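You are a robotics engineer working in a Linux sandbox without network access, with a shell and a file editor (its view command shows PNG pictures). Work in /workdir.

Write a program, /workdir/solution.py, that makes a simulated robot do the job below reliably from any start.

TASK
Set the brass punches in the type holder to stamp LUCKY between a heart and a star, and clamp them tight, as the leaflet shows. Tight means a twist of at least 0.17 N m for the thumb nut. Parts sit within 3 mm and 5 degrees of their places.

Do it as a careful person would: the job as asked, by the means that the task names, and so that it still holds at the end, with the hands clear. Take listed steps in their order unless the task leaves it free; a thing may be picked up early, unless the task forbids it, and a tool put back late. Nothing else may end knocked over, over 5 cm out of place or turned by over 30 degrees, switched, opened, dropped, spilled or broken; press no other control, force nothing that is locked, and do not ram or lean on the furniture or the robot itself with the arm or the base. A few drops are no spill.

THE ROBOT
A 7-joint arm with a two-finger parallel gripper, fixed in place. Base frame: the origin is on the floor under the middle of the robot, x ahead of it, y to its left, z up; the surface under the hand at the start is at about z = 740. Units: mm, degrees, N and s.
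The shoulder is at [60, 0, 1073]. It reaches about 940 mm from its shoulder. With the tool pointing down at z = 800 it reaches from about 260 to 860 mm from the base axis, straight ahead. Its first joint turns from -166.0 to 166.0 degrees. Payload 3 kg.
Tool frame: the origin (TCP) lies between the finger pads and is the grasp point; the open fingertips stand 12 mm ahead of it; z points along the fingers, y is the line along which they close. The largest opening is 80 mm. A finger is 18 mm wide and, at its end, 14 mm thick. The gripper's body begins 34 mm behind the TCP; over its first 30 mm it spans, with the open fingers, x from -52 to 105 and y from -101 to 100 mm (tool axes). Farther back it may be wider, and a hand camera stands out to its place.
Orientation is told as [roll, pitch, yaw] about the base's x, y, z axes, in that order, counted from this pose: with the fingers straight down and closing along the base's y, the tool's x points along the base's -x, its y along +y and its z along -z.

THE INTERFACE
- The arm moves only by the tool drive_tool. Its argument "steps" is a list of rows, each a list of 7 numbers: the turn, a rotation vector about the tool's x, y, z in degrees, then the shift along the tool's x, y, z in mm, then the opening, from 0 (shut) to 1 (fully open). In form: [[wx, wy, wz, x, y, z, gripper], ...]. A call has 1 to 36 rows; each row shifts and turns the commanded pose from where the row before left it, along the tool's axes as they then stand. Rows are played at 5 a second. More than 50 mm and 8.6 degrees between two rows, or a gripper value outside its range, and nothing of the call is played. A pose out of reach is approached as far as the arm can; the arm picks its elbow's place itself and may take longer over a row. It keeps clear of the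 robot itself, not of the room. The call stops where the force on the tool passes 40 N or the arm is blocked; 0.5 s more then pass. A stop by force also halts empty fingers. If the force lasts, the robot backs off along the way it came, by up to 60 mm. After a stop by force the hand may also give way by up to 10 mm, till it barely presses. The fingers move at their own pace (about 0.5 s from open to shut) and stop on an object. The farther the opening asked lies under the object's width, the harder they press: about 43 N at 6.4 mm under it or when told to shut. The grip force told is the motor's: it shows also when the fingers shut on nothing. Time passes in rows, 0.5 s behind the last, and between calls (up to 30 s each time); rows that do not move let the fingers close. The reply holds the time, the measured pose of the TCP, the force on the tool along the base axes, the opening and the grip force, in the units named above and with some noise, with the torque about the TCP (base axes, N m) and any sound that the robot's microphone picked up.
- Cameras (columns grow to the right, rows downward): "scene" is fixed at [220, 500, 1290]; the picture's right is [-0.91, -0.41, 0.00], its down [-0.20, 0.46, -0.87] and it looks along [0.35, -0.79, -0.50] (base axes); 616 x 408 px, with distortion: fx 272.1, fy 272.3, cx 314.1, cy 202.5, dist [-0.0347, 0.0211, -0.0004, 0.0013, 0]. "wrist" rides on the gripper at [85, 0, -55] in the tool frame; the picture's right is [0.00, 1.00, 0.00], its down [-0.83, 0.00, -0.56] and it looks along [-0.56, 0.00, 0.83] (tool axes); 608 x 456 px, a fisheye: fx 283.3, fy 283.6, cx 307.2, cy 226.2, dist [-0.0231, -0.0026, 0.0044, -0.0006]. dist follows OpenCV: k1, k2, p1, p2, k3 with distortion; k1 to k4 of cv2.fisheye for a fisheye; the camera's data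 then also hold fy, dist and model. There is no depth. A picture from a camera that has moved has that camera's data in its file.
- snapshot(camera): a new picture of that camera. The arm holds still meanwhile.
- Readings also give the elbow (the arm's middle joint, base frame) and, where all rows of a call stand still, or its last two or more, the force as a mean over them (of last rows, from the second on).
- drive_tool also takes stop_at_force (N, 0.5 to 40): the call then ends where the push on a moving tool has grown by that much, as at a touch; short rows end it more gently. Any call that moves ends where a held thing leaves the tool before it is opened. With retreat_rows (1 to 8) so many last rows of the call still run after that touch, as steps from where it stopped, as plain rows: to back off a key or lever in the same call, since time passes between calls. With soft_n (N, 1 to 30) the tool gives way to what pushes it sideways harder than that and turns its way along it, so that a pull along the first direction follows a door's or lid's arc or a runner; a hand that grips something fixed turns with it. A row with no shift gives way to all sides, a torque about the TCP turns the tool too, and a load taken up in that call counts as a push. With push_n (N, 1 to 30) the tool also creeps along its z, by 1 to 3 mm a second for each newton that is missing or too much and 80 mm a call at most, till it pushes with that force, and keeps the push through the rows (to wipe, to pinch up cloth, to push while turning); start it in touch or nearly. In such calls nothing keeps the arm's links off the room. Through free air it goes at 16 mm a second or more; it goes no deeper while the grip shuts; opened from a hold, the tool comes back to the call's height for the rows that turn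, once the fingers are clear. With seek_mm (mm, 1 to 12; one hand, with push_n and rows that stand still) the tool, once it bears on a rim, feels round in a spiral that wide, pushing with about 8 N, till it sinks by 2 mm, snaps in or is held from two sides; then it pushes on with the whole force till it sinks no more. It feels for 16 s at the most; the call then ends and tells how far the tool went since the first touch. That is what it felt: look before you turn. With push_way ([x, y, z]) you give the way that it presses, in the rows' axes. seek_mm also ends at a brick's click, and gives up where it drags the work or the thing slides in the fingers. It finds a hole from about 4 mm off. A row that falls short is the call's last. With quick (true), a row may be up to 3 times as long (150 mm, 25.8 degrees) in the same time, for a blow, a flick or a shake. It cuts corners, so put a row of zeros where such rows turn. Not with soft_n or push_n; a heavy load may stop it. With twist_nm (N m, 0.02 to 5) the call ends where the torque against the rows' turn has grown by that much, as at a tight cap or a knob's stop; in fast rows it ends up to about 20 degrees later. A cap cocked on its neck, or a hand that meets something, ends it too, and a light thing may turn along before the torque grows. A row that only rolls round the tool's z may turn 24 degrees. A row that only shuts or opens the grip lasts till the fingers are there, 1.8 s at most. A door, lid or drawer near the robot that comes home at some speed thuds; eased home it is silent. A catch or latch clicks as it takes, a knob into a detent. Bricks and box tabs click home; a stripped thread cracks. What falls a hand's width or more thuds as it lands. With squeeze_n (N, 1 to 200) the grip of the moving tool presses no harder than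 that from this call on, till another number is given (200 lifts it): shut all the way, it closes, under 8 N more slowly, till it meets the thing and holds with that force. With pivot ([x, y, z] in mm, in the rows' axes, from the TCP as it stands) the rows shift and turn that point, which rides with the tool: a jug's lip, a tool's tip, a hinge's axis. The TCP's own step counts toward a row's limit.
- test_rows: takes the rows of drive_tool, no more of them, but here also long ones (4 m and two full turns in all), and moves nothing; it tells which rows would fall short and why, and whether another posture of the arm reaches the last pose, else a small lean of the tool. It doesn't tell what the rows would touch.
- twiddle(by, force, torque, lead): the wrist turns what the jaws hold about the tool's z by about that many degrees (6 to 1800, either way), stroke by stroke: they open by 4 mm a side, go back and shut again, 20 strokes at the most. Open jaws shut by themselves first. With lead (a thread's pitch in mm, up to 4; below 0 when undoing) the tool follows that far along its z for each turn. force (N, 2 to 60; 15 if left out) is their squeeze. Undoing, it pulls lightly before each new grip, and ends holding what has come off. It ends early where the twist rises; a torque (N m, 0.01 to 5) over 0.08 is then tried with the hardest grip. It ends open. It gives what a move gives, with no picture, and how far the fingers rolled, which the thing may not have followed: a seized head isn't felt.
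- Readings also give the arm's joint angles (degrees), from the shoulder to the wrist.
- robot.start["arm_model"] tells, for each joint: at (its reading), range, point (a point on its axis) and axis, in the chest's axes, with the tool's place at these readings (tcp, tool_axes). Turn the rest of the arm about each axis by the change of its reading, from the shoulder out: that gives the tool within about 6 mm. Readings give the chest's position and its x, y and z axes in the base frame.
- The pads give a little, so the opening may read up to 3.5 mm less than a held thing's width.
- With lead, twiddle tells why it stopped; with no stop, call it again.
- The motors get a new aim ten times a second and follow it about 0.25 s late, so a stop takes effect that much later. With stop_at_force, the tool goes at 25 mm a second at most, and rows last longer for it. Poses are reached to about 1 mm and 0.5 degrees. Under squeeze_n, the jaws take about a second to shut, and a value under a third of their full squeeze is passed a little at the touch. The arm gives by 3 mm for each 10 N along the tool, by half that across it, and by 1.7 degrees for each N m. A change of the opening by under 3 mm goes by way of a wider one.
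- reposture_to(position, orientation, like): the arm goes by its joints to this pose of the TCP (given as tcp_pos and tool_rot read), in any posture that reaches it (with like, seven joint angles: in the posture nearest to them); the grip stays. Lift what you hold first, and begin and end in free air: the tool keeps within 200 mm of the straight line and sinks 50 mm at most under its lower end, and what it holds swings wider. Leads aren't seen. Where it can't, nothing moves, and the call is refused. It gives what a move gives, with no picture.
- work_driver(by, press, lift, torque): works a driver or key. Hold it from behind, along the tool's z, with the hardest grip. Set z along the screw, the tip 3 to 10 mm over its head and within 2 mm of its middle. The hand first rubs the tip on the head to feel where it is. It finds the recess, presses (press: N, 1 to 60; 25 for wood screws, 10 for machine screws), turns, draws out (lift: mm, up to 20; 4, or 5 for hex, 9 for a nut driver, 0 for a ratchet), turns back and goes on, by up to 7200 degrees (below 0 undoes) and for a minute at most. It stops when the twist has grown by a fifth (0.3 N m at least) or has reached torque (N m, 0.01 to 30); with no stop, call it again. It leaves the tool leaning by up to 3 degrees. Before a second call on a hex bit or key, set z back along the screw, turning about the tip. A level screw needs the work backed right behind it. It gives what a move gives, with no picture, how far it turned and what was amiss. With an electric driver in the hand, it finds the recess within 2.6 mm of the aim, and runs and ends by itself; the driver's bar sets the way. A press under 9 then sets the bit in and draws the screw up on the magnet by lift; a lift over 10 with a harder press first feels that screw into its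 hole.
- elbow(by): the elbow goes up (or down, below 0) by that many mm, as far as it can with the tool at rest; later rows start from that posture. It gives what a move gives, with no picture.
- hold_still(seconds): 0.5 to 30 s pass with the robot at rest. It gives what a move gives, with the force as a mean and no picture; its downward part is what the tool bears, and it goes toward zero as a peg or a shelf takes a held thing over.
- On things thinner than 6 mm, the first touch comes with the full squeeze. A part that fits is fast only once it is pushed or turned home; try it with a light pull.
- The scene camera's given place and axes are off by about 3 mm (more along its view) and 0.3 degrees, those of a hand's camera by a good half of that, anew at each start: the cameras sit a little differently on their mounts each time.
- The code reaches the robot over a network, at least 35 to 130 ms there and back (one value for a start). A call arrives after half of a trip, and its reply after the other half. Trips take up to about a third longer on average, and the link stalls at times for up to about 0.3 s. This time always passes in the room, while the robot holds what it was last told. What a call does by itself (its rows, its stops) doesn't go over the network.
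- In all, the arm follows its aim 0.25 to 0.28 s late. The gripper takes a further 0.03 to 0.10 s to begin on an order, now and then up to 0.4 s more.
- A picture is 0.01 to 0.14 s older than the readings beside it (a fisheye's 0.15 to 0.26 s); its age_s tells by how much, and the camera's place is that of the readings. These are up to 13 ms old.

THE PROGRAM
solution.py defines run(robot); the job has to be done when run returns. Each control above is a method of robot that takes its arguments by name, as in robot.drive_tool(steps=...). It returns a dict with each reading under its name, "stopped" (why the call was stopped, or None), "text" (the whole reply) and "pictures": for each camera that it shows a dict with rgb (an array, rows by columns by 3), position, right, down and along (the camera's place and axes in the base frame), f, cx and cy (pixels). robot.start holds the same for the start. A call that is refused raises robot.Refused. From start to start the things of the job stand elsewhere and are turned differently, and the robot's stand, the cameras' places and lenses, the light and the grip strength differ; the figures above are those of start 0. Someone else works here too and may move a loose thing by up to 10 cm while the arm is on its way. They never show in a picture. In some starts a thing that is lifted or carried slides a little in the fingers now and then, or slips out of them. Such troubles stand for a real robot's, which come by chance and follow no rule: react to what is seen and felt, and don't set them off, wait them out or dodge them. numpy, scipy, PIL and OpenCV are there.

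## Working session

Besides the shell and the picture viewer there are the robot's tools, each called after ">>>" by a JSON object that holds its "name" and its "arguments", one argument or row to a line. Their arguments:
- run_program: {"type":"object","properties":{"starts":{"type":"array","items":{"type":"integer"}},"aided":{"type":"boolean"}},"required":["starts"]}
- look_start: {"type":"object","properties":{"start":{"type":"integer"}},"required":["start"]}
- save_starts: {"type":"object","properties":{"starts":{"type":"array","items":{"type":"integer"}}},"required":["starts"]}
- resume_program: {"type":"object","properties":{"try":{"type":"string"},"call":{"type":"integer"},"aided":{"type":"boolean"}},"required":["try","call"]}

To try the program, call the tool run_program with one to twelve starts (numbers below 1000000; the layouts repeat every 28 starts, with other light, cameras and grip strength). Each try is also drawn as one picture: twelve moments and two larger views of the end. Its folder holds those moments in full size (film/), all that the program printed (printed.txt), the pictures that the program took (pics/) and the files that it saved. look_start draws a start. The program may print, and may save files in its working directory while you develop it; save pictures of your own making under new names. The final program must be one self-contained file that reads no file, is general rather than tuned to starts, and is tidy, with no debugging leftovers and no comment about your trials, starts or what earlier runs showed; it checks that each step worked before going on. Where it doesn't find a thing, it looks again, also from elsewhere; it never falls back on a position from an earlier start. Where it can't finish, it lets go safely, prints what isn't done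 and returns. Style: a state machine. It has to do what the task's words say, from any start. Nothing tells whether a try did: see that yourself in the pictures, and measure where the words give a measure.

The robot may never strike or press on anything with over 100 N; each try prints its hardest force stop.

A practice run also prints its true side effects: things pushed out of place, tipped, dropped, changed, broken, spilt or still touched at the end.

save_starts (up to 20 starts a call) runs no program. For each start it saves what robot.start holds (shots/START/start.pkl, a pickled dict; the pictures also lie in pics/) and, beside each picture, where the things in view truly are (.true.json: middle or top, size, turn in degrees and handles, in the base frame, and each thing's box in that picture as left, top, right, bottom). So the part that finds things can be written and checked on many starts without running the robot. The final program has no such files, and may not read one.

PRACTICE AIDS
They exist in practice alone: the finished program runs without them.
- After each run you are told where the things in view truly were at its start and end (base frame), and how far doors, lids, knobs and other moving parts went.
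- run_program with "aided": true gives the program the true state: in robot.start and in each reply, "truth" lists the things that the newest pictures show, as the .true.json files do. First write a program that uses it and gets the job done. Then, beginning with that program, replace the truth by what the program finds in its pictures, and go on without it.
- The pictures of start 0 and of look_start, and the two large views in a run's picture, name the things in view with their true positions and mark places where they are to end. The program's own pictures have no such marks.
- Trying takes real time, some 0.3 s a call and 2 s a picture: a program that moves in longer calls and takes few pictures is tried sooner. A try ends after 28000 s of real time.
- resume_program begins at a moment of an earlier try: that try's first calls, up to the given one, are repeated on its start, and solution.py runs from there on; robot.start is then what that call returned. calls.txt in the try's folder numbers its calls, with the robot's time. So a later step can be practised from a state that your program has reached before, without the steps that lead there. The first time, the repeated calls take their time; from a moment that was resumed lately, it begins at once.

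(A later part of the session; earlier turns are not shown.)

```bash
cd /workdir && cat src/c_models.py
```

```text
# ---------------------------------------------------------------- edge models
# A model gives the edges that show from an eye (in the part's frame): points,
# tangents, the side on which the picture's channel is higher, and that channel.

Edges = namedtuple("Edges", "points tangents sides channel")


def join(parts):
    return Edges(*(np.concatenate(column) for column in zip(*parts)))


def select(edges, keep):
    return Edges(*(column[keep] for column in edges))


def line(start, end, side, channel, spacing):
    start, end = np.array(start, float), np.array(end, float)
    count = max(1, int(np.linalg.norm(end - start) / spacing) - 1)
    points = np.linspace(start, end, count + 2)[1:-1]
    return Edges(points, np.tile(unit(end - start), (count, 1)),
                 np.tile(np.array(side, float), (count, 1)), np.full(count, channel))


def circle(radius, z, outward, channel, count):
    angles = np.linspace(0, 2 * np.pi, count, endpoint=False)
    spokes = np.column_stack([np.cos(angles), np.sin(angles), np.zeros(count)])
    return Edges(radius * spokes + [0, 0, z], np.cross([0, 0, 1], spokes), outward * spokes,
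                 np.full(count, channel))


def silhouette(boxes, eye, channel, spacing, margin):
    """The outline of a union of boxes against whatever lies behind it."""
    parts = []
    for box, axis in product(np.array(boxes, float), range(3)):
        others = [(axis + 1) % 3, (axis + 2) % 3]
        for corner in product((0, 1), repeat=2):
            ends = box.copy()
            ends[:, others] = box[corner, others]
            parts.append(line(*ends, box.mean(0) - ends.mean(0), channel, spacing))
    edges = join(parts)
    inward = unit(np.cross(edges.tangents, edges.points - eye))
    inward *= np.sign((inward * edges.sides).sum(1, keepdims=True))
    free = np.isinf(ray_entry(eye, edges.points - 0.02 * inward, boxes))
    free &= np.isinf(ray_entry(eye, edges.points - margin * inward, boxes))
    return select(edges._replace(sides=inward), free)


def holder_edges(_eye):
    parts = [((-100, 22), (100, 22), (0, -1)), ((-POCKET_END, -17.5), (POCKET_END, -17.5), (0, 1))]
    for s in (-1, 1):
        parts += [((100 * s, -22), (100 * s, 22), (-s, 0)), ((58 * s, -22), (100 * s, -22), (0, 1)),
                  ((POCKET_END * s, -POCKET_SIDE), (POCKET_END * s, POCKET_SIDE), (s, 0)),
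                  ((-POCKET_END, POCKET_SIDE * s), (POCKET_END, POCKET_SIDE * s), (0, s))]
    return join([line((*a, HOLDER_TOP), (*b, HOLDER_TOP), (*side, 0), GREY, 3.0) for a, b, side in parts])


KEEPER_BOXES = [((-95, -16.5, 0), (95, -10.5, 5)), ((-95, 10.5, 0), (95, 16.5, 5)),
                ((-95, -10.5, 0), (-57.8, 10.5, 5)), ((57.8, -10.5, 0), (95, 10.5, 5))]


def keeper_edges(eye):
    edges = silhouette(KEEPER_BOXES, eye, BLUE, 1.0, 1.0)
    crosswise = abs(edges.tangents[:, 0]) < 0.5
    in_shade = (abs(edges.points) < [60, 11, 4.9]).all(1)
    return select(edges, ~in_shade & (crosswise | (np.arange(len(crosswise)) % 4 == 0)))


def nut_edges(eye):
    radius = NUT_WIDTH / 2
    top, foot = (circle(radius, z, -1, YELLOW, 72) for z in (NUT_HEIGHT, NUT_COLLAR))
    facing = ((eye - top.points) * top.sides).sum(1) < 0
    parts = [select(top, ~facing), select(foot, facing), circle(3.2, NUT_HEIGHT, 1, GREY, 24)]
    if facing.any():
        flank = unit(np.cross([0, 0, 1], eye))
        parts += [line(side + [0, 0, NUT_COLLAR], side + [0, 0, NUT_HEIGHT], -unit(side), YELLOW, 1.5)
                  for side in (radius * flank, -radius * flank)]
    return join(parts)


GLYPH_DOTS, GLYPH_HALF = 20, 10


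@lru_cache(maxsize=None)
def glyph_mask(glyph):
    """The glyph on a square of GLYPH_DOTS dots a millimetre, rows along y."""
    def dots(points):
        return np.round((np.array(points) + GLYPH_HALF) * GLYPH_DOTS).astype(np.int32)

    mask = np.zeros((2 * GLYPH_HALF * GLYPH_DOTS + 1,) * 2, np.uint8)
    if glyph == "star":
        t = np.radians(np.arange(10) * 36)
        radii = np.tile([7.2, 2.95], 5)
        cv2.fillPoly(mask, [dots(np.column_stack([radii * np.sin(t), radii * np.cos(t) - 0.55]))], 1)
    elif glyph == "heart":
        t = np.linspace(0, 2 * np.pi, 80)
        height = 13 * np.cos(t) - 5 * np.cos(2 * t) - 2 * np.cos(3 * t) - np.cos(4 * t)
        cv2.fillPoly(mask, [dots(np.column_stack([6.5 * np.sin(t) ** 3, 0.44 * height + 1.05]))], 1)
    else:
        cv2.polylines(mask, [dots(s) for s in LETTERS[glyph]], False, 1, int(STROKE_WIDTH * GLYPH_DOTS))
    return mask


@lru_cache(maxsize=None)
def glyph_outline(glyph):
    contour = max(cv2.findContours(glyph_mask(glyph), cv2.RETR_EXTERNAL, cv2.CHAIN_APPROX_NONE)[0], key=len)
    points = np.column_stack([contour[:, 0] / GLYPH_DOTS - GLYPH_HALF, np.zeros(len(contour))])
    ahead, behind = unit(np.roll(points, -12, 0) - points), unit(points - np.roll(points, 12, 0))
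    tangents = unit(ahead + behind)
    inward = np.cross([0, 0, np.sign(cv2.contourArea(contour, oriented=True))], tangents)
    smooth = ((ahead * behind).sum(1) > 0.7) & (np.arange(len(points)) % 12 == 0)
    return select(Edges(points, tangents, inward, np.full(len(points), GREY)), smooth)


PUNCH_BOXES = [((-7.7, -12.8, 0.6), (7.7, 12.8, SHOULDER_Z)), ((-7.7, -9.5, SHOULDER_Z), (7.7, 9.5, FACE_Z))]
FACE_HALF = (7.35, 8.95)


def glyph_model(glyph):
    """The glyph's top edges that stand against the black face, with no flank in between."""
    def glyph_edges(eye):
        outline = glyph_outline(glyph)
        outline = outline._replace(points=outline.points + [0, 0, GLYPH_Z])
        slants = (eye - outline.points) / max(eye[2] - GLYPH_Z, 1.0)
        behind = outline.points - (GLYPH_Z - FACE_Z) * slants
        on_face = (abs(behind[:, :2]) < np.subtract(FACE_HALF, 0.4)).all(1)
        return select(outline, on_face & ((slants * outline.sides).sum(1) > -0.35))
    return glyph_edges


def punch_model(glyph):
    def punch_edges(eye):
        body = silhouette(PUNCH_BOXES, eye, YELLOW, 1.2, 1.0)
        if eye[2] < FACE_Z:
            return body
        parts = [select(body, body.points[:, 2] < FACE_Z - 0.01), glyph_model(glyph)(eye)]
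        x, y = FACE_HALF
        for s in (-1, 1):
            if s * eye[0] > x + 0.12 * eye[2]:
                parts.append(line((s * x, -y, FACE_Z), (s * x, y, FACE_Z), (s, 0, 0), YELLOW, 1.2))
            if s * eye[1] > y + 0.12 * eye[2]:
                parts.append(line((-x, s * y, FACE_Z), (x, s * y, FACE_Z), (0, s, 0), YELLOW, 1.2))
        return join(parts)
    return punch_edges


def model_of(part):
    return punch_model(part) if part in GLYPHS else keeper_edges if part == "keeper" else nut_edges


# ---------------------------------------------------------------- fitting models to pictures

def edge_normals(view, edges, frame):
    """The edges' pixels, and their normals toward the higher side."""
    pixels, ahead, aside = (view.project(carry(frame, edges.points + 0.2 * step))
                            for step in (0, edges.tangents, edges.sides))
    normals = unit((ahead - pixels)[:, ::-1] * [1, -1])
    return pixels, normals * np.sign((normals * (aside - pixels)).sum(1, keepdims=True))


def shown_edges(view, model, frame):
    edges = model(carry(inverse(frame), view.eye))
    return select(edges, view.shows(carry(frame, edges.points)))


class EdgeMatch:
    """For each edge point of a model, the steepest step within some pixels of it."""

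    def __init__(self, view, model, frame, reach):
        self.view, self.edges = view, shown_edges(view, model, frame)
        pixels, self.normals = edge_normals(view, self.edges, frame)
        offsets = np.arange(-reach - 2, reach + 2.1, 0.25)
        profiles = view.sample(pixels[:, None] + offsets[:, None] * self.normals[:, None],
                               self.edges.channel[:, None])
        slopes = 4 * gaussian_filter1d(profiles, 2.5, axis=1, order=1)
        crests = slopes * (slopes == maximum_filter(slopes, (1, 3)))
        top = (crests * (1 - 0.5 * abs(offsets) / reach))[:, 8:-8].argmax(1) + 8
        before, peak, after = (slopes[np.arange(len(top)), top + i] for i in (-1, 0, 1))
        self.found = (peak > 2.5) & (peak >= before) & (peak >= after)
        between = np.clip((after - before) / np.maximum(2 * peak - before - after, 1e-6), -1, 1) / 8
        self.pixels = pixels + (offsets[top] + between)[:, None] * self.normals

    def misses(self, frame):
        gaps = self.view.project(carry(frame, self.edges.points)) - self.pixels
        return (gaps * self.normals).sum(1) * self.found

    def agrees(self, frame):
        return self.found * np.exp(-(self.misses(frame) / 1.5) ** 2)


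def refine(views, model, guess, spread, reaches=(4, 2.5, 2)):
    """The pose near a guess that fits the pictures, and the share of edges that agree.

    spread tells how far off the guess may be along and about its own axes.
    """
    spread = np.array(spread, float)
    free = np.diag(spread)[spread > 0]
    change = np.zeros(len(free))

    def moved(amounts):
        return guess @ pose(*amounts @ free)

    def misses(amounts, matches):
        frame = moved(amounts)
        return np.concatenate([m.misses(frame) for m in matches] + [amounts])

    for reach in reaches:
        matches = [EdgeMatch(view, model, moved(change), reach) for view in views]
        change = least_squares(misses, change, args=(matches,), loss="cauchy",
                               f_scale=reach / 4, max_nfev=15).x
    agree = np.concatenate([m.agrees(moved(change)) for m in matches])
    return moved(change), agree.sum() / max(len(agree), 15)


def best_guess(view, model, guesses):
    """Of poses that are turned nearly alike, the one whose edges show most clearly."""
    middle = guesses[len(guesses) // 2]
    edges = shown_edges(view, model, middle)
    normals = edge_normals(view, edges, middle)[1]
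    pixels = view.project(np.array([carry(guess, edges.points) for guess in guesses]))
    steps = view.sample(pixels + normals, edges.channel, 1.0) - view.sample(pixels - normals, edges.channel, 1.0)
    return guesses[int(np.tanh(steps / 25).sum(1).argmax())]


def calibrate(views, holder):
    """The holder's pose and the camera's true seat on the wrist, from views all round."""
    def misses(values, matches):
        for view in views:
            view.remount(pose(*values[4:]))
        frame = holder @ pose(*values[:3], yaw=values[3])
        return np.concatenate([m.misses(frame) for m in matches] + [values[4:] * [0.3, 0.3, 0.3, 3, 3, 3]])

    values = np.zeros(10)
    for reach in (8, 4, 2, 1.5):
        misses(values, [])
        frame = holder @ pose(*values[:3], yaw=values[3])
        matches = [EdgeMatch(view, holder_edges, frame, reach) for view in views]
        values = least_squares(misses, values, args=(matches,), loss="soft_l1", f_scale=0.3).x
    misses(values, [])
    frame = holder @ pose(*values[:3], yaw=values[3])
    return frame, pose(*values[4:]), min(m.agrees(frame).mean() for m in matches)



def reading_bias(views):
    """The level shift of the hand's readings that gives the camera one place on the hand."""
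    terms = np.vstack([np.hstack([view.hand[:3, :3], np.eye(3, 2)]) for view in views])
    offsets = np.concatenate([view.given[:3, 3] - view.hand[:3, 3] for view in views])
    return np.append(np.linalg.lstsq(terms, offsets, rcond=None)[0][3:], 0.0)
```

```bash
cd /workdir && cat src/d_find.py
```

```text
# ---------------------------------------------------------------- finding things

GOOD_FIT = 0.65


def level(frame, z):
    return pose(*frame[:2, 3], z, yaw=yaw_of(frame))


def holder_guesses(view, around, radius, step):
    """Places that look like a grey plate with a red stripe on a brown board."""
    plan = Plan(view, level(around, ROUGH_TABLE_Z + HOLDER_TOP), radius, radius, step)
    red = ramp(plan.redness - plan.yellowness, 0.08, 0.25)
    brown = ramp(plan.redness, 0.04, 0.09)
    plate, board = oblong(100, 22), oblong(116, 33)
    layers = [(red, 1.0, oblong(57, 3, at_y=-20)), (brown, 1.0, oblong(116, 33, without=plate)),
              (brown, -1.0, oblong(96, 15, at_y=3)), (brown, -0.5, oblong(130, 47, without=board))]
    return plan.match(layers, 140, np.arange(0, 360, 1.5 * step), 0.35, 120)


def find_holder(view, around):
    for guess in holder_guesses(view, around, 300, 2)[:2]:
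        found, fit = refine([view], holder_edges, raised(guess, -HOLDER_TOP), (9, 9, 9, 0, 0, 5), (8, 5, 3, 2))
        if fit > GOOD_FIT:
            return found
    return None


def find_leaflet(view, holder):
    """A frame on the leaflet's face whose z points out of the paper."""
    plan = Plan(view, holder @ pose(y=260, z=2), 330, 150, 1.5)
    light = np.log(plan.rgb.min(-1) + 10)
    steps = np.roll(light, -2, axis=0) - np.roll(light, 2, axis=0)
    usable = cv2.erode(plan.shown.astype(np.uint8), np.ones((7, 7))) > 0
    table = np.median(plan.grey[plan.shown & (carry(inverse(holder), plan.points)[..., 1] < 240)])
    paper = ramp(plan.rgb.min(-1) / table, 0.9, 1.3)
    rim = (ramp(steps, 0.1, 0.7) * cv2.blur(paper, (9, 13), anchor=(4, 0)) - 0.2) * usable
    layers = [(rim, 1.0, oblong(LEAFLET_HALF_WIDTH, 1.5))]
    for guess in plan.match(layers, LEAFLET_HALF_WIDTH + 2, np.arange(-12, 12.1, 0.5), 0.05, 200)[:1]:
        return guess @ pose(roll=90 - LEAFLET_LEAN)
    return None


@lru_cache(maxsize=None)
def glyph_kernels(angle, step):
    """The punch's face as a weight, and each glyph on it with mean 0 and spread 1."""
    def turned(image):
        size = 2 * int(12 / step) + 1
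        c, s = np.cos(np.radians(angle)), np.sin(np.radians(angle))
        linear = np.array([[c, s], [-s, c]]) * step * GLYPH_DOTS
        shift = GLYPH_HALF * GLYPH_DOTS - linear @ [size // 2, size // 2]
        return cv2.warpAffine(image, np.column_stack([linear, shift]), (size, size),
                              flags=cv2.INTER_LINEAR | cv2.WARP_INVERSE_MAP)

    ticks = np.linspace(-GLYPH_HALF, GLYPH_HALF, len(glyph_mask("star")))
    face = turned(oblong(7.0, 8.6)(*np.meshgrid(ticks, ticks)).astype(np.float32))
    face /= face.sum()
    kernels = []
    for glyph in GLYPHS:
        shape = turned(cv2.blur(glyph_mask(glyph).astype(np.float32), (31, 31)))
        shape -= (shape * face).sum()
        kernels.append(shape * face / np.sqrt((shape ** 2 * face).sum()))
    return face, kernels


def find_punches(view, around, radius, floor):
    """The upright punches near a place, by glyph: (pose, fit)."""
    plan = Plan(view, level(around, floor + GLYPH_Z - 0.5), radius, radius, 0.8)
    grey = cv2.GaussianBlur(plan.grey, (0, 0), 0.6)
    angles = range(0, 360, 8)
    scores = np.empty((len(angles), len(GLYPHS)) + grey.shape, np.float16)
    for i, angle in enumerate(angles):
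        face, kernels = glyph_kernels(angle, plan.step)
        spread = np.sqrt(abs(cv2.filter2D(grey ** 2, -1, face) - cv2.filter2D(grey, -1, face) ** 2) + 50)
        scores[i] = [cv2.filter2D(grey, -1, kernel) / spread for kernel in kernels]
    whole = cv2.erode(plan.shown.astype(np.uint8), np.ones((19, 19)))
    found = {}
    for row, column in plan.peaks(scores.max((0, 1)).astype(float) * whole, 0.68, 13)[:14]:
        local = scores[..., max(row - 2, 0):row + 3, max(column - 2, 0):column + 3].max((2, 3)).astype(float)
        likely = (local == maximum_filter(local, (5, 1), mode="wrap")) & (local > local.max() - 0.1)
        readings = []
        for i, g in sorted(np.argwhere(likely), key=lambda cell: -local[tuple(cell)])[:6]:
            guess = pose(*plan.points[row, column, :2], floor, yaw=yaw_of(plan.frame) + angles[i])
            frame, fit = refine([view], punch_model(GLYPHS[g]), guess, (5, 5, 5, 0, 0, 10), (4, 3, 2))
            readings.append((fit + local[i, g], fit, GLYPHS[g], frame))
        _, fit, glyph, frame = max(readings, key=lambda reading: reading[0])
        if fit > found.get(glyph, (None, GOOD_FIT))[1]:
            found[glyph] = frame, fit
    return found


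def find_keepers(view, around, radius, table):
    plan = Plan(view, level(around, table + REST_TOP + KEEPER_HEIGHT), radius + 100, radius + 100, 2)
    blue = ramp(plan.blueness, 0.1, 0.2)
    plate = oblong(95, 16.5, without=oblong(57, 10))
    layers = [(blue, 1.0, plate), (blue, -1.0, oblong(107, 27, without=plate))]
    fits = [refine([view], keeper_edges, raised(guess, -KEEPER_HEIGHT), (9, 9, 9, 0, 0, 5), (9, 6, 3, 2))
            for guess in plan.match(layers, 112, range(0, 180, 3), 0.3, 100)[:2]]
    return [found for found, fit in fits if fit > GOOD_FIT]


def find_nuts(view, around, radius, table):
    plan = Plan(view, level(around, table + NUT_HEIGHT), radius, radius, 1)
    gold = ramp(plan.yellowness, 0.1, 0.18)
    light = np.log(plan.grey + 10) * plan.shown
    layers = [(gold, 1.0, ring(4, 11.5)), (gold, -1.0, ring(14, 19)),
              (light, 0.4, ring(4, 8)), (light, -0.4, ring(0, 2.5))]
    fits = [refine([view], nut_edges, raised(guess, -NUT_HEIGHT), (5, 5, 0, 0, 0, 0), (5, 3, 2))
            for guess in plan.match(layers, 20, [0], 0.7, 22)[:8]]
    return [found for found, fit in fits if fit > 0.6]


def brass_spots(view, around, radius, table):
    """Middles of whatever is brass-coloured and about as large as a punch or a nut."""
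    plan = Plan(view, level(around, table + 14), radius, radius, 2)
    brass = ramp(plan.yellowness - np.maximum(plan.redness - 0.08, 0), 0.08, 0.14)
    return plan.match([(brass, 1.0, ring(0, 13)), (brass, -0.7, ring(20, 28))], 30, [0], 0.3, 28)


def clutter(view, around, radius, table):
    """Points of coloured things that stand on the grey table."""
    plan = Plan(view, level(around, table + REST_TOP), radius, radius, 2)
    coloured = (plan.redness > 0.07) | (plan.yellowness > 0.11) | (plan.blueness > 0.13)
    return plan.points[cv2.medianBlur(coloured.astype(np.uint8), 3) > 0]
```

```bash
cd /workdir && cat src/e_arm.py src/f_grasp.py
```

```text
# ---------------------------------------------------------------- moving the hand

class Trouble(Exception):
    """A step did not go as planned."""


class Arm:
    """Moves the hand to poses in the base frame and keeps the newest readings."""

    def __init__(self, robot):
        start = robot.start
        self.robot = robot
        self.mount = np.eye(4)     # the camera's true seat, from its given one
        self.bias = np.zeros(3)    # what brings the readings in line with the camera's places
        self.table, self.leaflet = ROUGH_TABLE_Z, None
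        self.shoulder = np.array(start["arm_model"]["point"][0]) @ start["chest axes"] + start["chest position"]
        self.note(start)
        self.opening, self.corners = FULL_OPENING, HAND_CORNERS

    def note(self, reply):
        self.reading, self.width = reply, reply["width"]
        self.hand = self.aim = pose(*self.bias + reply["tcp_pos"], *reply["tool_rot"])
        return reply["stopped"]

    def azimuth(self, frame):
        return bearing(frame[:3, 3] - self.shoulder)

    def twist(self, hand=None):
        """How far a hand (by default the real one) is turned against the arm's own direction."""
        hand, near = (self.hand, -self.reading["joint angles"][-1]) if hand is None else (hand, np.mean(TWIST_RANGE))
        return near + wrap(yaw_of(hand) - self.azimuth(hand) - near)

    def leaflet_gap(self, hand):
        if self.leaflet is None:
            return np.inf
        along, _, ahead = carry(inverse(self.leaflet) @ hand, self.corners).T
        return np.maximum(ahead, abs(along) - LEAFLET_HALF_WIDTH - 15).min()

    def can_take(self, hand, gap=4.0):
        """Whether a pose is within reach and clear of the leaflet."""
        flange, up = carry(hand, [0, 0, WRIST_ABOVE]) - self.shoulder, hand[:3, 2]
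        wrist = np.linalg.norm(flange - WRIST_INWARD * unit(flange - (flange @ up) * up))
        return (230 < wrist < WRIST_REACH and TWIST_RANGE[0] < self.twist(hand) < TWIST_RANGE[1]
                and self.leaflet_gap(hand) > gap)

    def path(self, start, goal, step, turn=7.5):
        """Poses on the straight way to the goal; the wrist turns the way round that it can."""
        spin = self.twist(goal) + self.azimuth(goal) - self.twist() - self.azimuth(start)
        swing = Rotation.from_matrix((goal @ inverse(start @ pose(yaw=spin)))[:3, :3]).as_rotvec(degrees=True)
        shift = goal[:3, 3] - start[:3, 3]
        count = int(max(np.linalg.norm(shift) / step, (abs(spin) + np.linalg.norm(swing)) / turn)) + 1
        poses = []
        for share in np.arange(1, count + 1) / count:
            frame = pose(*share * shift) @ start @ pose(yaw=share * spin)
            frame[:3, :3] = Rotation.from_rotvec(share * swing, degrees=True).as_matrix() @ frame[:3, :3]
            poses.append(frame)
        return poses

    def play(self, start, poses, **options):
        """Drives through the poses, and tells why it stopped short if it did."""
        tools = [frame @ TOOL_DOWN for frame in [start] + poses]
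        steps = [inverse(before) @ after for before, after in zip(tools, tools[1:])]
        rows = np.array([[*Rotation.from_matrix(step[:3, :3]).as_rotvec(degrees=True), *step[:3, 3],
                          self.opening / FULL_OPENING] for step in steps])
        for first in range(0, len(rows), 36):
            stopped = self.note(self.robot.drive_tool(steps=rows[first:first + 36].tolist(), **options))
            if self.opening == 0 and self.width < 4:
                raise Trouble("the fingers are empty")
            if stopped:
                return stopped
        if "soft_n" not in options and "push_n" not in options and distance(self.hand, poses[-1]) < 6:
            self.aim = poses[-1]
        return None

    def move(self, goal, step=30.0):
        """Goes through free air, bowing away from the leaflet on the way."""
        poses = self.path(self.aim, goal, step)
        if self.leaflet is not None:
            poses = [pose(*np.clip(12 - self.leaflet_gap(frame), 0, 12 * min(i + 1, len(poses) - 1 - i))
                          * self.leaflet[:3, 2]) @ frame for i, frame in enumerate(poses)]
        stopped = self.play(self.aim, poses)
        if stopped or distance(self.hand, goal) > 15:
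            raise Trouble(stopped or "the hand fell short")

    def rise(self):
        missing = self.table + TRAVEL_HEIGHT - self.aim[2, 3]
        if missing > 3:
            heights = np.linspace(0, missing, int(missing / 10) + 2)[1:]
            stopped = self.play(self.aim, [raised(self.aim, height) for height in heights])
            if stopped:
                raise Trouble(stopped)

    def travel(self, goal):
        """Goes up, and across to the goal or to a safe height above it."""
        self.rise()
        self.move(raised(goal, max(0.0, self.table + TRAVEL_HEIGHT - goal[2, 3])))

    def glide(self, goal, step=4.0, touch=8.0, give=10.0):
        """Goes a short way exactly and softly; tells whether it met something."""
        return bool(self.play(self.hand, self.path(self.hand, goal, step), soft_n=give, stop_at_force=touch))

    def press(self, force):
        self.play(self.hand, [self.hand] * 3, push_n=force)

    def grip(self, opening):
        self.opening = opening
        self.play(self.aim, [self.aim] * 4, squeeze_n=SQUEEZE)

    def turn(self, degrees):
        """Turns the hand clockwise, slowly, and tells the twist that it then feels."""
        self.play(self.aim, [self.aim @ pose(yaw=-angle) for angle in np.linspace(0, degrees, 6)[1:]])
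        return self.reading["wrist_torque"][2]

    def look(self):
        self.play(self.aim, [self.aim])
        return View(self.robot.snapshot(camera="wrist")["pictures"]["wrist"], self.hand, self.width, self.mount)

    def look_at(self, spot, height, twist=None, ahead=-20.0):
        """A picture of a spot from above, if possible with the hand so turned and the spot so far ahead of it."""
        twist = self.twist() if twist is None else twist
        choices = []
        for turn, pitch, shift in product(range(0, 360, 20), (0, 15), (-80, -40, 0, 40, 80)):
            hand = pose(*spot[:2, 3], self.table + height, yaw=self.azimuth(spot) + twist + turn)
            hand = hand @ pose(-ahead - shift, pitch=pitch)
            if ahead + shift + 3 * pitch <= 60 and self.can_take(hand, 15):
                choices.append((abs(self.twist(hand) - twist) + abs(shift) + 2 * pitch, hand))
        if not choices:
            raise Trouble("there is no pose from which to look")
        self.opening = FULL_OPENING
        self.travel(min(choices, key=lambda choice: choice[0])[1])
        return self.look()


# ---------------------------------------------------------------- grasps

# hand: the hand's pose in the part's frame; width: what the fingers will hold.
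Grasp = namedtuple("Grasp", "hand width cost")


def leaning(tips, turn, roll, pitch):
    """A hand with the middle between its fingertips at a given point."""
    return pose(*tips, roll, pitch, turn) @ pose(z=FINGERTIP)


def dip(angle, lever):
    return lever * abs(np.sin(np.radians(angle)))


def punch_grasps():
    """By the head, with no finger standing out on the star's side; else by the flanks, to be regripped."""
    for turn, roll, pitch, aside in product((0, 90, 180, 270), (0, -4, 4, -8, 8), range(-10, 30, 5), (0, 2.5)):
        height = SHOULDER_Z + 0.7 + dip(pitch, FINGER_HALF_WIDTH) + dip(roll, FOOT_LENGTH / 2)
        cost = abs(pitch) / 10 + abs(roll) / 3 + aside / 3
        if turn % 180:
            yield Grasp(leaning((0, aside, height), turn, roll, pitch), PUNCH_WIDTH, cost + 5)
        else:
            x = 2 + aside + dip(max(0, pitch if turn else -pitch), FACE_Z - SHOULDER_Z)
            yield Grasp(leaning((x, 0, height), turn, roll, pitch), HEAD_LENGTH, cost)


def keeper_grasps(room_below):
    for turn, roll, pitch, x in product((0, 180), range(-14, 15, 2), (0, -10, 10, 20), (0, -12, 12)):
        sag = dip(roll, KEEPER_WIDTH / 2)
        height = max(min(-2.5, 1 - sag), 1 + 2 * sag + dip(pitch, FINGER_HALF_WIDTH) - room_below)
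        yield Grasp(leaning((x, 0, height), turn, roll, pitch), KEEPER_WIDTH,
                    abs(pitch) / 10 + abs(roll) / 3 + abs(x) / 8)


def nut_grasps():
    for turn, pitch in product(range(0, 360, 10), (0, 10, 20)):
        yield Grasp(leaning((0, 0, NUT_GRIP), turn, 0, pitch), NUT_WIDTH, pitch / 2)


def fingertips(opening, thickness=FINGER_THICKNESS):
    """The corners of the fingers' ends, in the hand's frame."""
    return np.array([(x, side * (opening / 2 + out), -FINGERTIP) for x, side, out in
                     product((-FINGER_HALF_WIDTH, FINGER_HALF_WIDTH), (-1, 1), (0, thickness))])


def clearance(hand, opening, points):
    """How far the open hand stays from the points."""
    if not len(points):
        return np.inf
    local = carry(inverse(hand), points)
    local[:, 1] = abs(local[:, 1])
    inner, wide = opening / 2, FINGER_HALF_WIDTH
    boxes = np.array([((-wide, inner, -FINGERTIP), (wide, inner + FINGER_THICKNESS + 1, 99)),
                      ((-13, inner, 6), (13, inner + 29, 99)),
                      ((-32, -104, 34), (32, 104, 99)), ((-105, -25, 34), (52, 25, 99))])
    beyond = np.maximum(boxes[:, 0] - local[:, None], local[:, None] - boxes[:, 1])
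    return float((np.linalg.norm(np.maximum(beyond, 0), axis=-1) + np.minimum(beyond.max(-1), 0)).min())


def box_points(boxes):
    """Points all over the tops of some boxes."""
    return np.array([(x, y, high[2]) for low, high in boxes
                     for x in np.linspace(low[0], high[0], int((high[0] - low[0]) / 3) + 2)
                     for y in np.linspace(low[1], high[1], int((high[1] - low[1]) / 3) + 2)])


def boxes_of(part):
    nut = [((-12, -12, 0), (12, 12, NUT_HEIGHT))]
    return PUNCH_BOXES if part in GLYPHS else KEEPER_BOXES if part == "keeper" else nut


def floors_of(part):
    """The heights at which a part is likely to stand."""
    return (0.0, TRAY_FLOOR, POCKET_FLOOR) if part in GLYPHS else (0.0, REST_TOP) if part == "keeper" else (0.0,)


HOLDER_POINTS = box_points([((-116, -33, 0), (116, 33, BOARD_TOP)), ((-100, -22, 0), (100, 22, HOLDER_TOP - 1))]
                           + [((x - 3, -3, 0), (x + 3, 3, STUD_TOP)) for x in (-STUD_X, STUD_X)])
```

```bash
cd /workdir && cat src/g_job.py
```

```text
# ---------------------------------------------------------------- the job

# Poses of the hand, in the holder's frame.
CALIBRATION_POSES = (pose(47, 0, 74), pose(-42, 0, 74), pose(0, 40, 107, pitch=25, yaw=90),
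                     pose(40, 0, 74, yaw=180), pose(-50, 0, 74, yaw=180))
OVERVIEW_POSES = (pose(30, 45, 270, yaw=90), pose(-190, 40, 220, yaw=90), pose(250, 40, 220, yaw=90),
                  pose(0, -110, 220, yaw=90), pose(-30, 90, 220, yaw=0))
NUDGES = ((0, 0), (0, 0.7), (0, -0.7), (-0.8, 0), (0.8, 0), (-0.8, 1.2), (-0.8, -1.2), (-1.8, 0), (1.8, 0))
MOST_TRIES = 8


class Job:
    """The state machine. Each state is a method that returns the next state, or None at the end."""

    def __init__(self, robot):
        self.robot, self.arm = robot, Arm(robot)
        self.holder = None
        self.done = set()        # steps that were checked after they were made
        self.seen = {}           # where each loose part was seen last
        self.tries = Counter()
        self.part = "holder"     # what is being worked on
        self.around = None       # points of whatever stands around it
        self.grasp = None        # how it is to be gripped
        self.held = None         # its pose in the hand

    def run(self):
        state = self.survey
        while state:
            try:
                state = state()
            except (Trouble, self.robot.Refused) as trouble:
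                print(f"{self.part}, {state.__name__}: {trouble}")
                self.tries[self.part] += 1
                if state == self.finish:
                    break
                state = self.recover if self.tries[self.part] < MOST_TRIES else self.finish
        missing = [step for step in STEPS if step not in self.done]
        print("Not done: " + ", ".join(missing) if missing else "The row is set and both nuts are tight.")

    # ------------------------------------------------------------ states: getting to know the bench

    def survey(self):
        arm = self.arm
        for spot in self.holder_leads():
            self.holder = find_holder(arm.look_at(spot, 300), spot)
            if self.holder is not None:
                return self.calibrate
        raise Trouble("not found")

    def calibrate(self):
        arm, rough, self.holder = self.arm, self.holder, None
        views = []
        for station in OVERVIEW_POSES[:1] + CALIBRATION_POSES:
            arm.travel(rough @ station)
            views.append(arm.look())
            if len(views) < 3:
                rough = refine(views, holder_edges, rough, (9, 9, 9, 0, 0, 5), (9, 6, 3, 2))[0]
        holder, mount, fit = calibrate(views, rough)
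        leaflet = find_leaflet(views[0], holder)
        if fit < GOOD_FIT or leaflet is None:
            raise Trouble("the pictures of the holder and the leaflet don't agree")
        self.holder, arm.mount, arm.table, arm.leaflet = holder, mount, holder[2, 3], leaflet
        arm.bias = reading_bias(views)
        return self.choose

    def choose(self):
        for self.part in STEPS:
            if self.part not in self.done:
                return self.locate
        return self.finish

    # ------------------------------------------------------------ states: fetching a part

    def locate(self):
        arm, visited = self.arm, []
        for spot in self.leads():
            if all(apart(spot, other) > 70 for other in visited):
                visited.append(spot)
                self.study(arm.look_at(spot, 100), spot)
                if self.part in self.seen:
                    return self.approach
        raise Trouble("not found")

    def approach(self):
        """Comes down on the part in two stages, measuring it anew at each."""
        arm, at = self.arm, self.seen[self.part]
        self.grasp, arm.opening = self.plan_grasp(at)
        arm.travel(at @ self.grasp.hand @ pose(z=45))
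        views = [self.view, arm.look()]
        at = self.seen[self.part] = self.measure(views, at)
        self.glide_freely(at @ self.grasp.hand @ pose(z=14))
        views.append(arm.look())
        self.seen[self.part] = self.measure(views, at)
        return self.pick

    def pick(self):
        arm, at = self.arm, self.seen[self.part]
        self.glide_freely(at @ self.grasp.hand)
        arm.grip(0)
        if not -3.5 < arm.width - self.grasp.width < 1.5:
            raise Trouble(f"the fingers hold {arm.width} mm")
        self.held = inverse(arm.hand) @ at
        self.held[1, 3] = inverse(self.grasp.hand)[1, 3]
        arm.corners = np.vstack([HAND_CORNERS, carry(self.held, box_points(boxes_of(self.part)))])
        arm.rise()
        self.inspect()
        return self.set_punch if self.part in ROW else self.set_nut if self.part in NUTS else self.set_keeper

    def park(self):
        """Stands the held part on a free piece of the table, to grip it afresh."""
        arm = self.arm
        spot = self.free_spot()
        arm.travel(raised(spot, 20) @ inverse(self.held))
        arm.glide(raised(spot, -3) @ inverse(self.held), step=3, touch=4)
        self.seen[self.part] = spot
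        self.let_go()
        self.tries[self.part] += 0.5
        return self.locate if self.tries[self.part] < MOST_TRIES else self.finish

    # ------------------------------------------------------------ states: putting it in place

    def set_punch(self):
        """Lowers a punch into the pocket beside its place and slides it up to its neighbour."""
        arm, seat, last = self.arm, self.seat(self.part), self.part == ROW[-1]
        if not self.bring_over(seat @ pose(x=3), 42):
            return self.park
        self.glide_freely(seat @ pose(3, 0, 16) @ inverse(self.held))
        self.lower_into(seat @ pose(x=0.7 if last else 3), 16, 4)
        if not last:
            slide = self.holder[:3, :3] @ [-8, 0, 0]
            arm.glide(raised(arm.hand, 1), step=1, give=2)
            if not arm.glide(pose(*slide) @ arm.hand, step=1, touch=4):
                raise Trouble("met no neighbour")
        arm.press(5)
        self.let_go()
        return self.verify

    def set_keeper(self):
        """Lays the keeper over the studs and presses it home with the fingertips."""
        arm, seat = self.arm, self.seat(self.part)
        if abs(wrap(yaw_of(arm.hand @ self.held) - yaw_of(seat))) > 90:
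            self.held = self.held @ pose(yaw=180)
        if not self.bring_over(seat, 30):
            return self.park
        tips = carry(inverse(self.held), fingertips(arm.width, 4))
        self.lower_into(seat, 17, max(2.0, -tips[:, 2].min()) + 1.5)
        self.let_go()
        return self.verify

    def set_nut(self):
        """Starts the nut on its stud with a long turn and tries the thread with a light pull."""
        arm = self.arm
        start = self.seat(self.part) @ pose(z=STUD_TOP - 2 - SEATED_NUT)
        self.held = self.held @ pose(yaw=-yaw_of(self.held))
        start = start @ pose(yaw=arm.azimuth(start) + 170 - yaw_of(start))
        if not self.bring_over(start, 20):
            return self.park
        self.lower_into(start, 6, 1.2)
        arm.press(5)
        self.seen[self.part] = start
        self.held, arm.corners = None, HAND_CORNERS
        return self.run_down

    def run_down(self):
        """Spins the nut down its thread until it is snug."""
        arm = self.arm
        for _ in range(7):
            snug = arm.note(self.robot.twiddle(by=600, force=20, torque=SNUG_TORQUE, lead=THREAD_PITCH))
            self.straddle_nut()
            if snug:
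                return self.tighten
        raise Trouble("it doesn't get snug")

    def tighten(self):
        """Turns the nut on in small steps, till the twist is ample or the fingers can do no more."""
        arm, twists = self.arm, [0.0] * 3
        for _ in range(4):
            idle = np.mean([arm.turn(0) for _ in range(3)])
            arm.grip(0)
            for _ in range(12):
                twists = sorted(twists + [arm.turn(5) - idle])[1:]
                if np.mean(twists) > AMPLE_TORQUE:
                    break
            arm.grip(NUT_OPENING)
            if np.mean(twists) > TIGHT_TORQUE:
                arm.rise()
                return self.verify
            self.straddle_nut()
        raise Trouble(f"the twist is only {np.mean(twists):.2f} N m")

    def verify(self):
        seat = self.seen[self.part] = self.seat(self.part)
        if not self.sits(self.part, [self.arm.look()]):
            raise Trouble("it doesn't sit in its place")
        del self.seen[self.part]
        self.done.add(self.part)
        return self.choose

    # ------------------------------------------------------------ states: mishaps and the end

    def recover(self):
        arm = self.arm
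        if self.holder is None:
            return self.survey
        if self.held is not None and arm.width > 4:
            return self.park
        if self.held is not None:
            self.seen[self.part] = arm.hand @ self.held
        self.let_go()
        return self.choose

    def finish(self):
        arm = self.arm
        if self.held is not None and arm.width > 4:
            arm.glide(raised(arm.hand, arm.table - arm.hand[2, 3]), step=3, touch=4)
        self.let_go()
        if self.holder is not None:
            arm.travel(self.holder @ OVERVIEW_POSES[0])
        return None

    # ------------------------------------------------------------ looking

    def holder_leads(self):
        """Where the holder may be: by the first pictures, then all round the robot."""
        arm, pictures = self.arm, self.robot.start["pictures"]
        yield from holder_guesses(arm.look(), np.eye(4), 900, 4)[:2]
        yield from holder_guesses(View(pictures["scene"]), np.eye(4), 900, 4)[:2]
        for azimuth in (0, -40, 40):
            yield pose(*arm.shoulder, yaw=azimuth) @ pose(x=480)

    def leads(self):
        """Where the part may be: where it was, then wherever a view from high up shows its like."""
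        arm = self.arm
        last = self.seen.pop(self.part, None)
        if last is not None:
            yield last
        for station in OVERVIEW_POSES:
            arm.opening = FULL_OPENING
            arm.travel(self.holder @ station)
            view = arm.look()
            if self.part == "keeper":
                spots = find_keepers(view, arm.hand, 350, arm.table)
            else:
                spots = brass_spots(view, arm.hand, 400, arm.table)
            if last is not None:
                spots.sort(key=lambda spot: apart(spot, last))
            nuts = [] if self.part == "keeper" else find_nuts(view, arm.hand, 400, arm.table)
            spots.sort(key=lambda spot: any(apart(spot, nut) < 15 for nut in nuts) != (self.part in NUTS))
            yield from filter(self.is_loose, spots)

    def is_loose(self, spot):
        """Whether a spot lies on this job's part of the bench, and not on what is already set."""
        x, y = (inverse(self.holder) @ spot)[:2, 3]
        return (abs(x - 40) < 450 and y > -260 and (inverse(self.arm.leaflet) @ spot)[2, 3] > 0
                and all(apart(spot, self.seat(step)) > 8 for step in self.done))

    def study(self, view, spot):
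        """Notes the parts and the clutter that a close view shows."""
        table = self.arm.table
        if self.part in ROW:
            found = {glyph: at for glyph, (at, _) in find_punches(view, spot, 110, table + TRAY_FLOOR).items()}
        else:
            finder = find_keepers if self.part == "keeper" else find_nuts
            loose = sorted(filter(self.is_loose, finder(view, spot, 110, table)), key=lambda at: apart(at, spot))
            found = dict(zip([self.part], loose))
        self.seen.update({part: at for part, at in found.items() if part not in self.done})
        self.view = view

    def measure(self, views, guess):
        """The pose of the part at rest, near a guess; the newest view has to bear it out."""
        model, turn = model_of(self.part), 0 if self.part in NUTS else 5
        at = refine(views, model, guess, (4, 4, 4, 0, 0, turn), (7, 4, 2))[0]
        height = at[2, 3] - self.arm.table
        floor = min(floors_of(self.part), key=lambda z: abs(z - height))
        if abs(floor - height) < 2.5:
            sight = at[:3, 3] - views[-1].eye
            at = pose(*sight / sight[2] * (floor - height)) @ at
        at, fit = refine(views[-1:], model, at, (2, 2, 0, 0, 0, turn))
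        if fit < GOOD_FIT:
            raise Trouble("it is no longer where it was")
        return at

    def inspect(self):
        """Measures how the part lies in the fingers: as it was gripped, or slid and tilted."""
        arm, model = self.arm, model_of(self.part)
        view = arm.look()
        turn = 1 if self.part == "keeper" else 0
        at, fit = refine([view], model, arm.hand @ self.held, (1, 1, 0, 0, 0, turn))
        self.held = inverse(arm.hand) @ at

    def sits(self, part, views):
        seat = self.seat(part)
        model = glyph_model(part) if part in ROW else model_of(part)
        at, fit = refine(views, model, seat, (2, 2, 0.2, 0, 0, 0 if part in NUTS else 3), (6, 4, 2))
        return fit > GOOD_FIT and distance(at, seat) < 2 and abs(wrap(yaw_of(at) - yaw_of(seat))) < 4

    # ------------------------------------------------------------ planning

    def seat(self, part):
        if part in ROW:
            return self.holder @ pose((ROW.index(part) + 0.5) * PUNCH_WIDTH - POCKET_END, 0, POCKET_FLOOR)
        if part in NUTS:
            return self.holder @ pose(STUD_X * (2 * NUTS.index(part) - 1), 0, SEATED_NUT)
        return self.holder @ pose(z=POCKET_FLOOR + SHOULDER_Z)

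    def obstacles(self, at):
        """Points of all that stands around the part."""
        view, to_part = self.view, inverse(at)
        points = clutter(view, at, 60, self.arm.table)
        boxes = np.array(boxes_of(self.part), float)
        outline = [(boxes[:, 0].min(0) - 3, boxes[:, 1].max(0) + 3)]
        points = points[np.isinf(ray_entry(carry(to_part, view.eye), carry(to_part, points), outline))]
        others = {**self.seen, **{step: self.seat(step) for step in self.done}}
        points = np.vstack([points, carry(self.holder, HOLDER_POINTS)] + [
            carry(frame, box_points(boxes_of(part))) for part, frame in others.items() if part != self.part])
        return points[np.linalg.norm(points - at[:3, 3], axis=1) < 125]

    def plan_grasp(self, at):
        """The best grasp that the arm can take, and how wide to open for it."""
        arm, points = self.arm, self.obstacles(at)
        grasps = (punch_grasps() if self.part in ROW else nut_grasps() if self.part in NUTS
                  else keeper_grasps(at[2, 3] - arm.table))
        best = np.inf, None, None
        for grasp in sorted(grasps, key=lambda grasp: grasp.cost):
            hand = at @ grasp.hand
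            if grasp.cost < best[0] and arm.can_take(hand):
                for margin in (6, 4, 2.5):
                    opening = grasp.width + 2 * margin
                    room = min(clearance(hand, opening, points), margin - 0.5, 5.5)
                    cost = grasp.cost + (5.5 - room) ** 2 / 4 + abs(arm.twist(hand) - arm.twist()) / 400
                    if cost < best[0]:
                        best = cost, grasp, opening
        if best[1] is None:
            raise Trouble("it is out of reach")
        return best[1:]

    def free_spot(self):
        """A place on the table in front of the holder where a picture shows nothing."""
        arm = self.arm
        middle = self.holder @ pose(y=-100)
        arm.travel(middle @ pose(0, 70, 130, yaw=90))
        points = np.vstack([clutter(arm.look(), middle, 220, arm.table), carry(self.holder, HOLDER_POINTS)])
        boxes = np.array(boxes_of(self.part), float)

        def room(spot):
            beyond = abs(carry(inverse(spot), points)[:, :2]) - boxes[:, 1, :2].max(0)
            return min(np.linalg.norm(np.maximum(beyond, 0), axis=1).min(), 45) - apart(spot, middle) / 100

        spot = max((middle @ pose(x, y) for x in range(-120, 121, 20) for y in (-30, 0, 15)), key=room)
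        turned = [spot @ pose(yaw=turn) for turn in (0, 180)]
        return min(turned, key=lambda spot: abs(arm.twist(spot @ inverse(self.held)) - 45))

    # ------------------------------------------------------------ handling

    def glide_freely(self, goal):
        if self.arm.glide(goal) and distance(self.arm.hand, goal) > 2:
            raise Trouble("the hand met something")

    def bring_over(self, place, height):
        """Carries the part over its place; tells whether it can be set as it lies in the fingers."""
        arm = self.arm
        if not self.is_well_held():
            return False
        arm.travel(raised(place, height) @ inverse(self.held))
        self.inspect()
        return self.is_well_held()

    def is_well_held(self):
        return abs(self.held[1, 1]) > 0.9

    def lower_into(self, place, height, tolerance):
        """Lowers the part until it is felt to go in, trying a little aside where it stands on a rim."""
        arm = self.arm
        for nudge in NUDGES:
            goal = place @ pose(*nudge) @ inverse(self.held)
            self.glide_freely(raised(goal, height))
            arm.glide(raised(goal, -4), step=2, touch=5, give=2)
            if arm.hand[2, 3] - goal[2, 3] < tolerance:
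                return
        raise Trouble("it doesn't go in")

    def straddle_nut(self):
        """Stands the open fingers round the nut on its stud, ready to turn it."""
        over = self.seat(self.part) @ pose(z=NUT_GRIP + FINGERTIP + 1.5)
        self.arm.opening = NUT_OPENING
        self.glide_freely(pose(*over[:3, 3], yaw=self.arm.azimuth(over) + np.clip(self.arm.twist(), 0, 170)))

    def let_go(self):
        arm = self.arm
        arm.aim = arm.hand
        arm.grip(min(arm.width + 12, FULL_OPENING))
        self.held, arm.corners = None, HAND_CORNERS
        arm.rise()


def run(robot):
    Job(robot).run()
```

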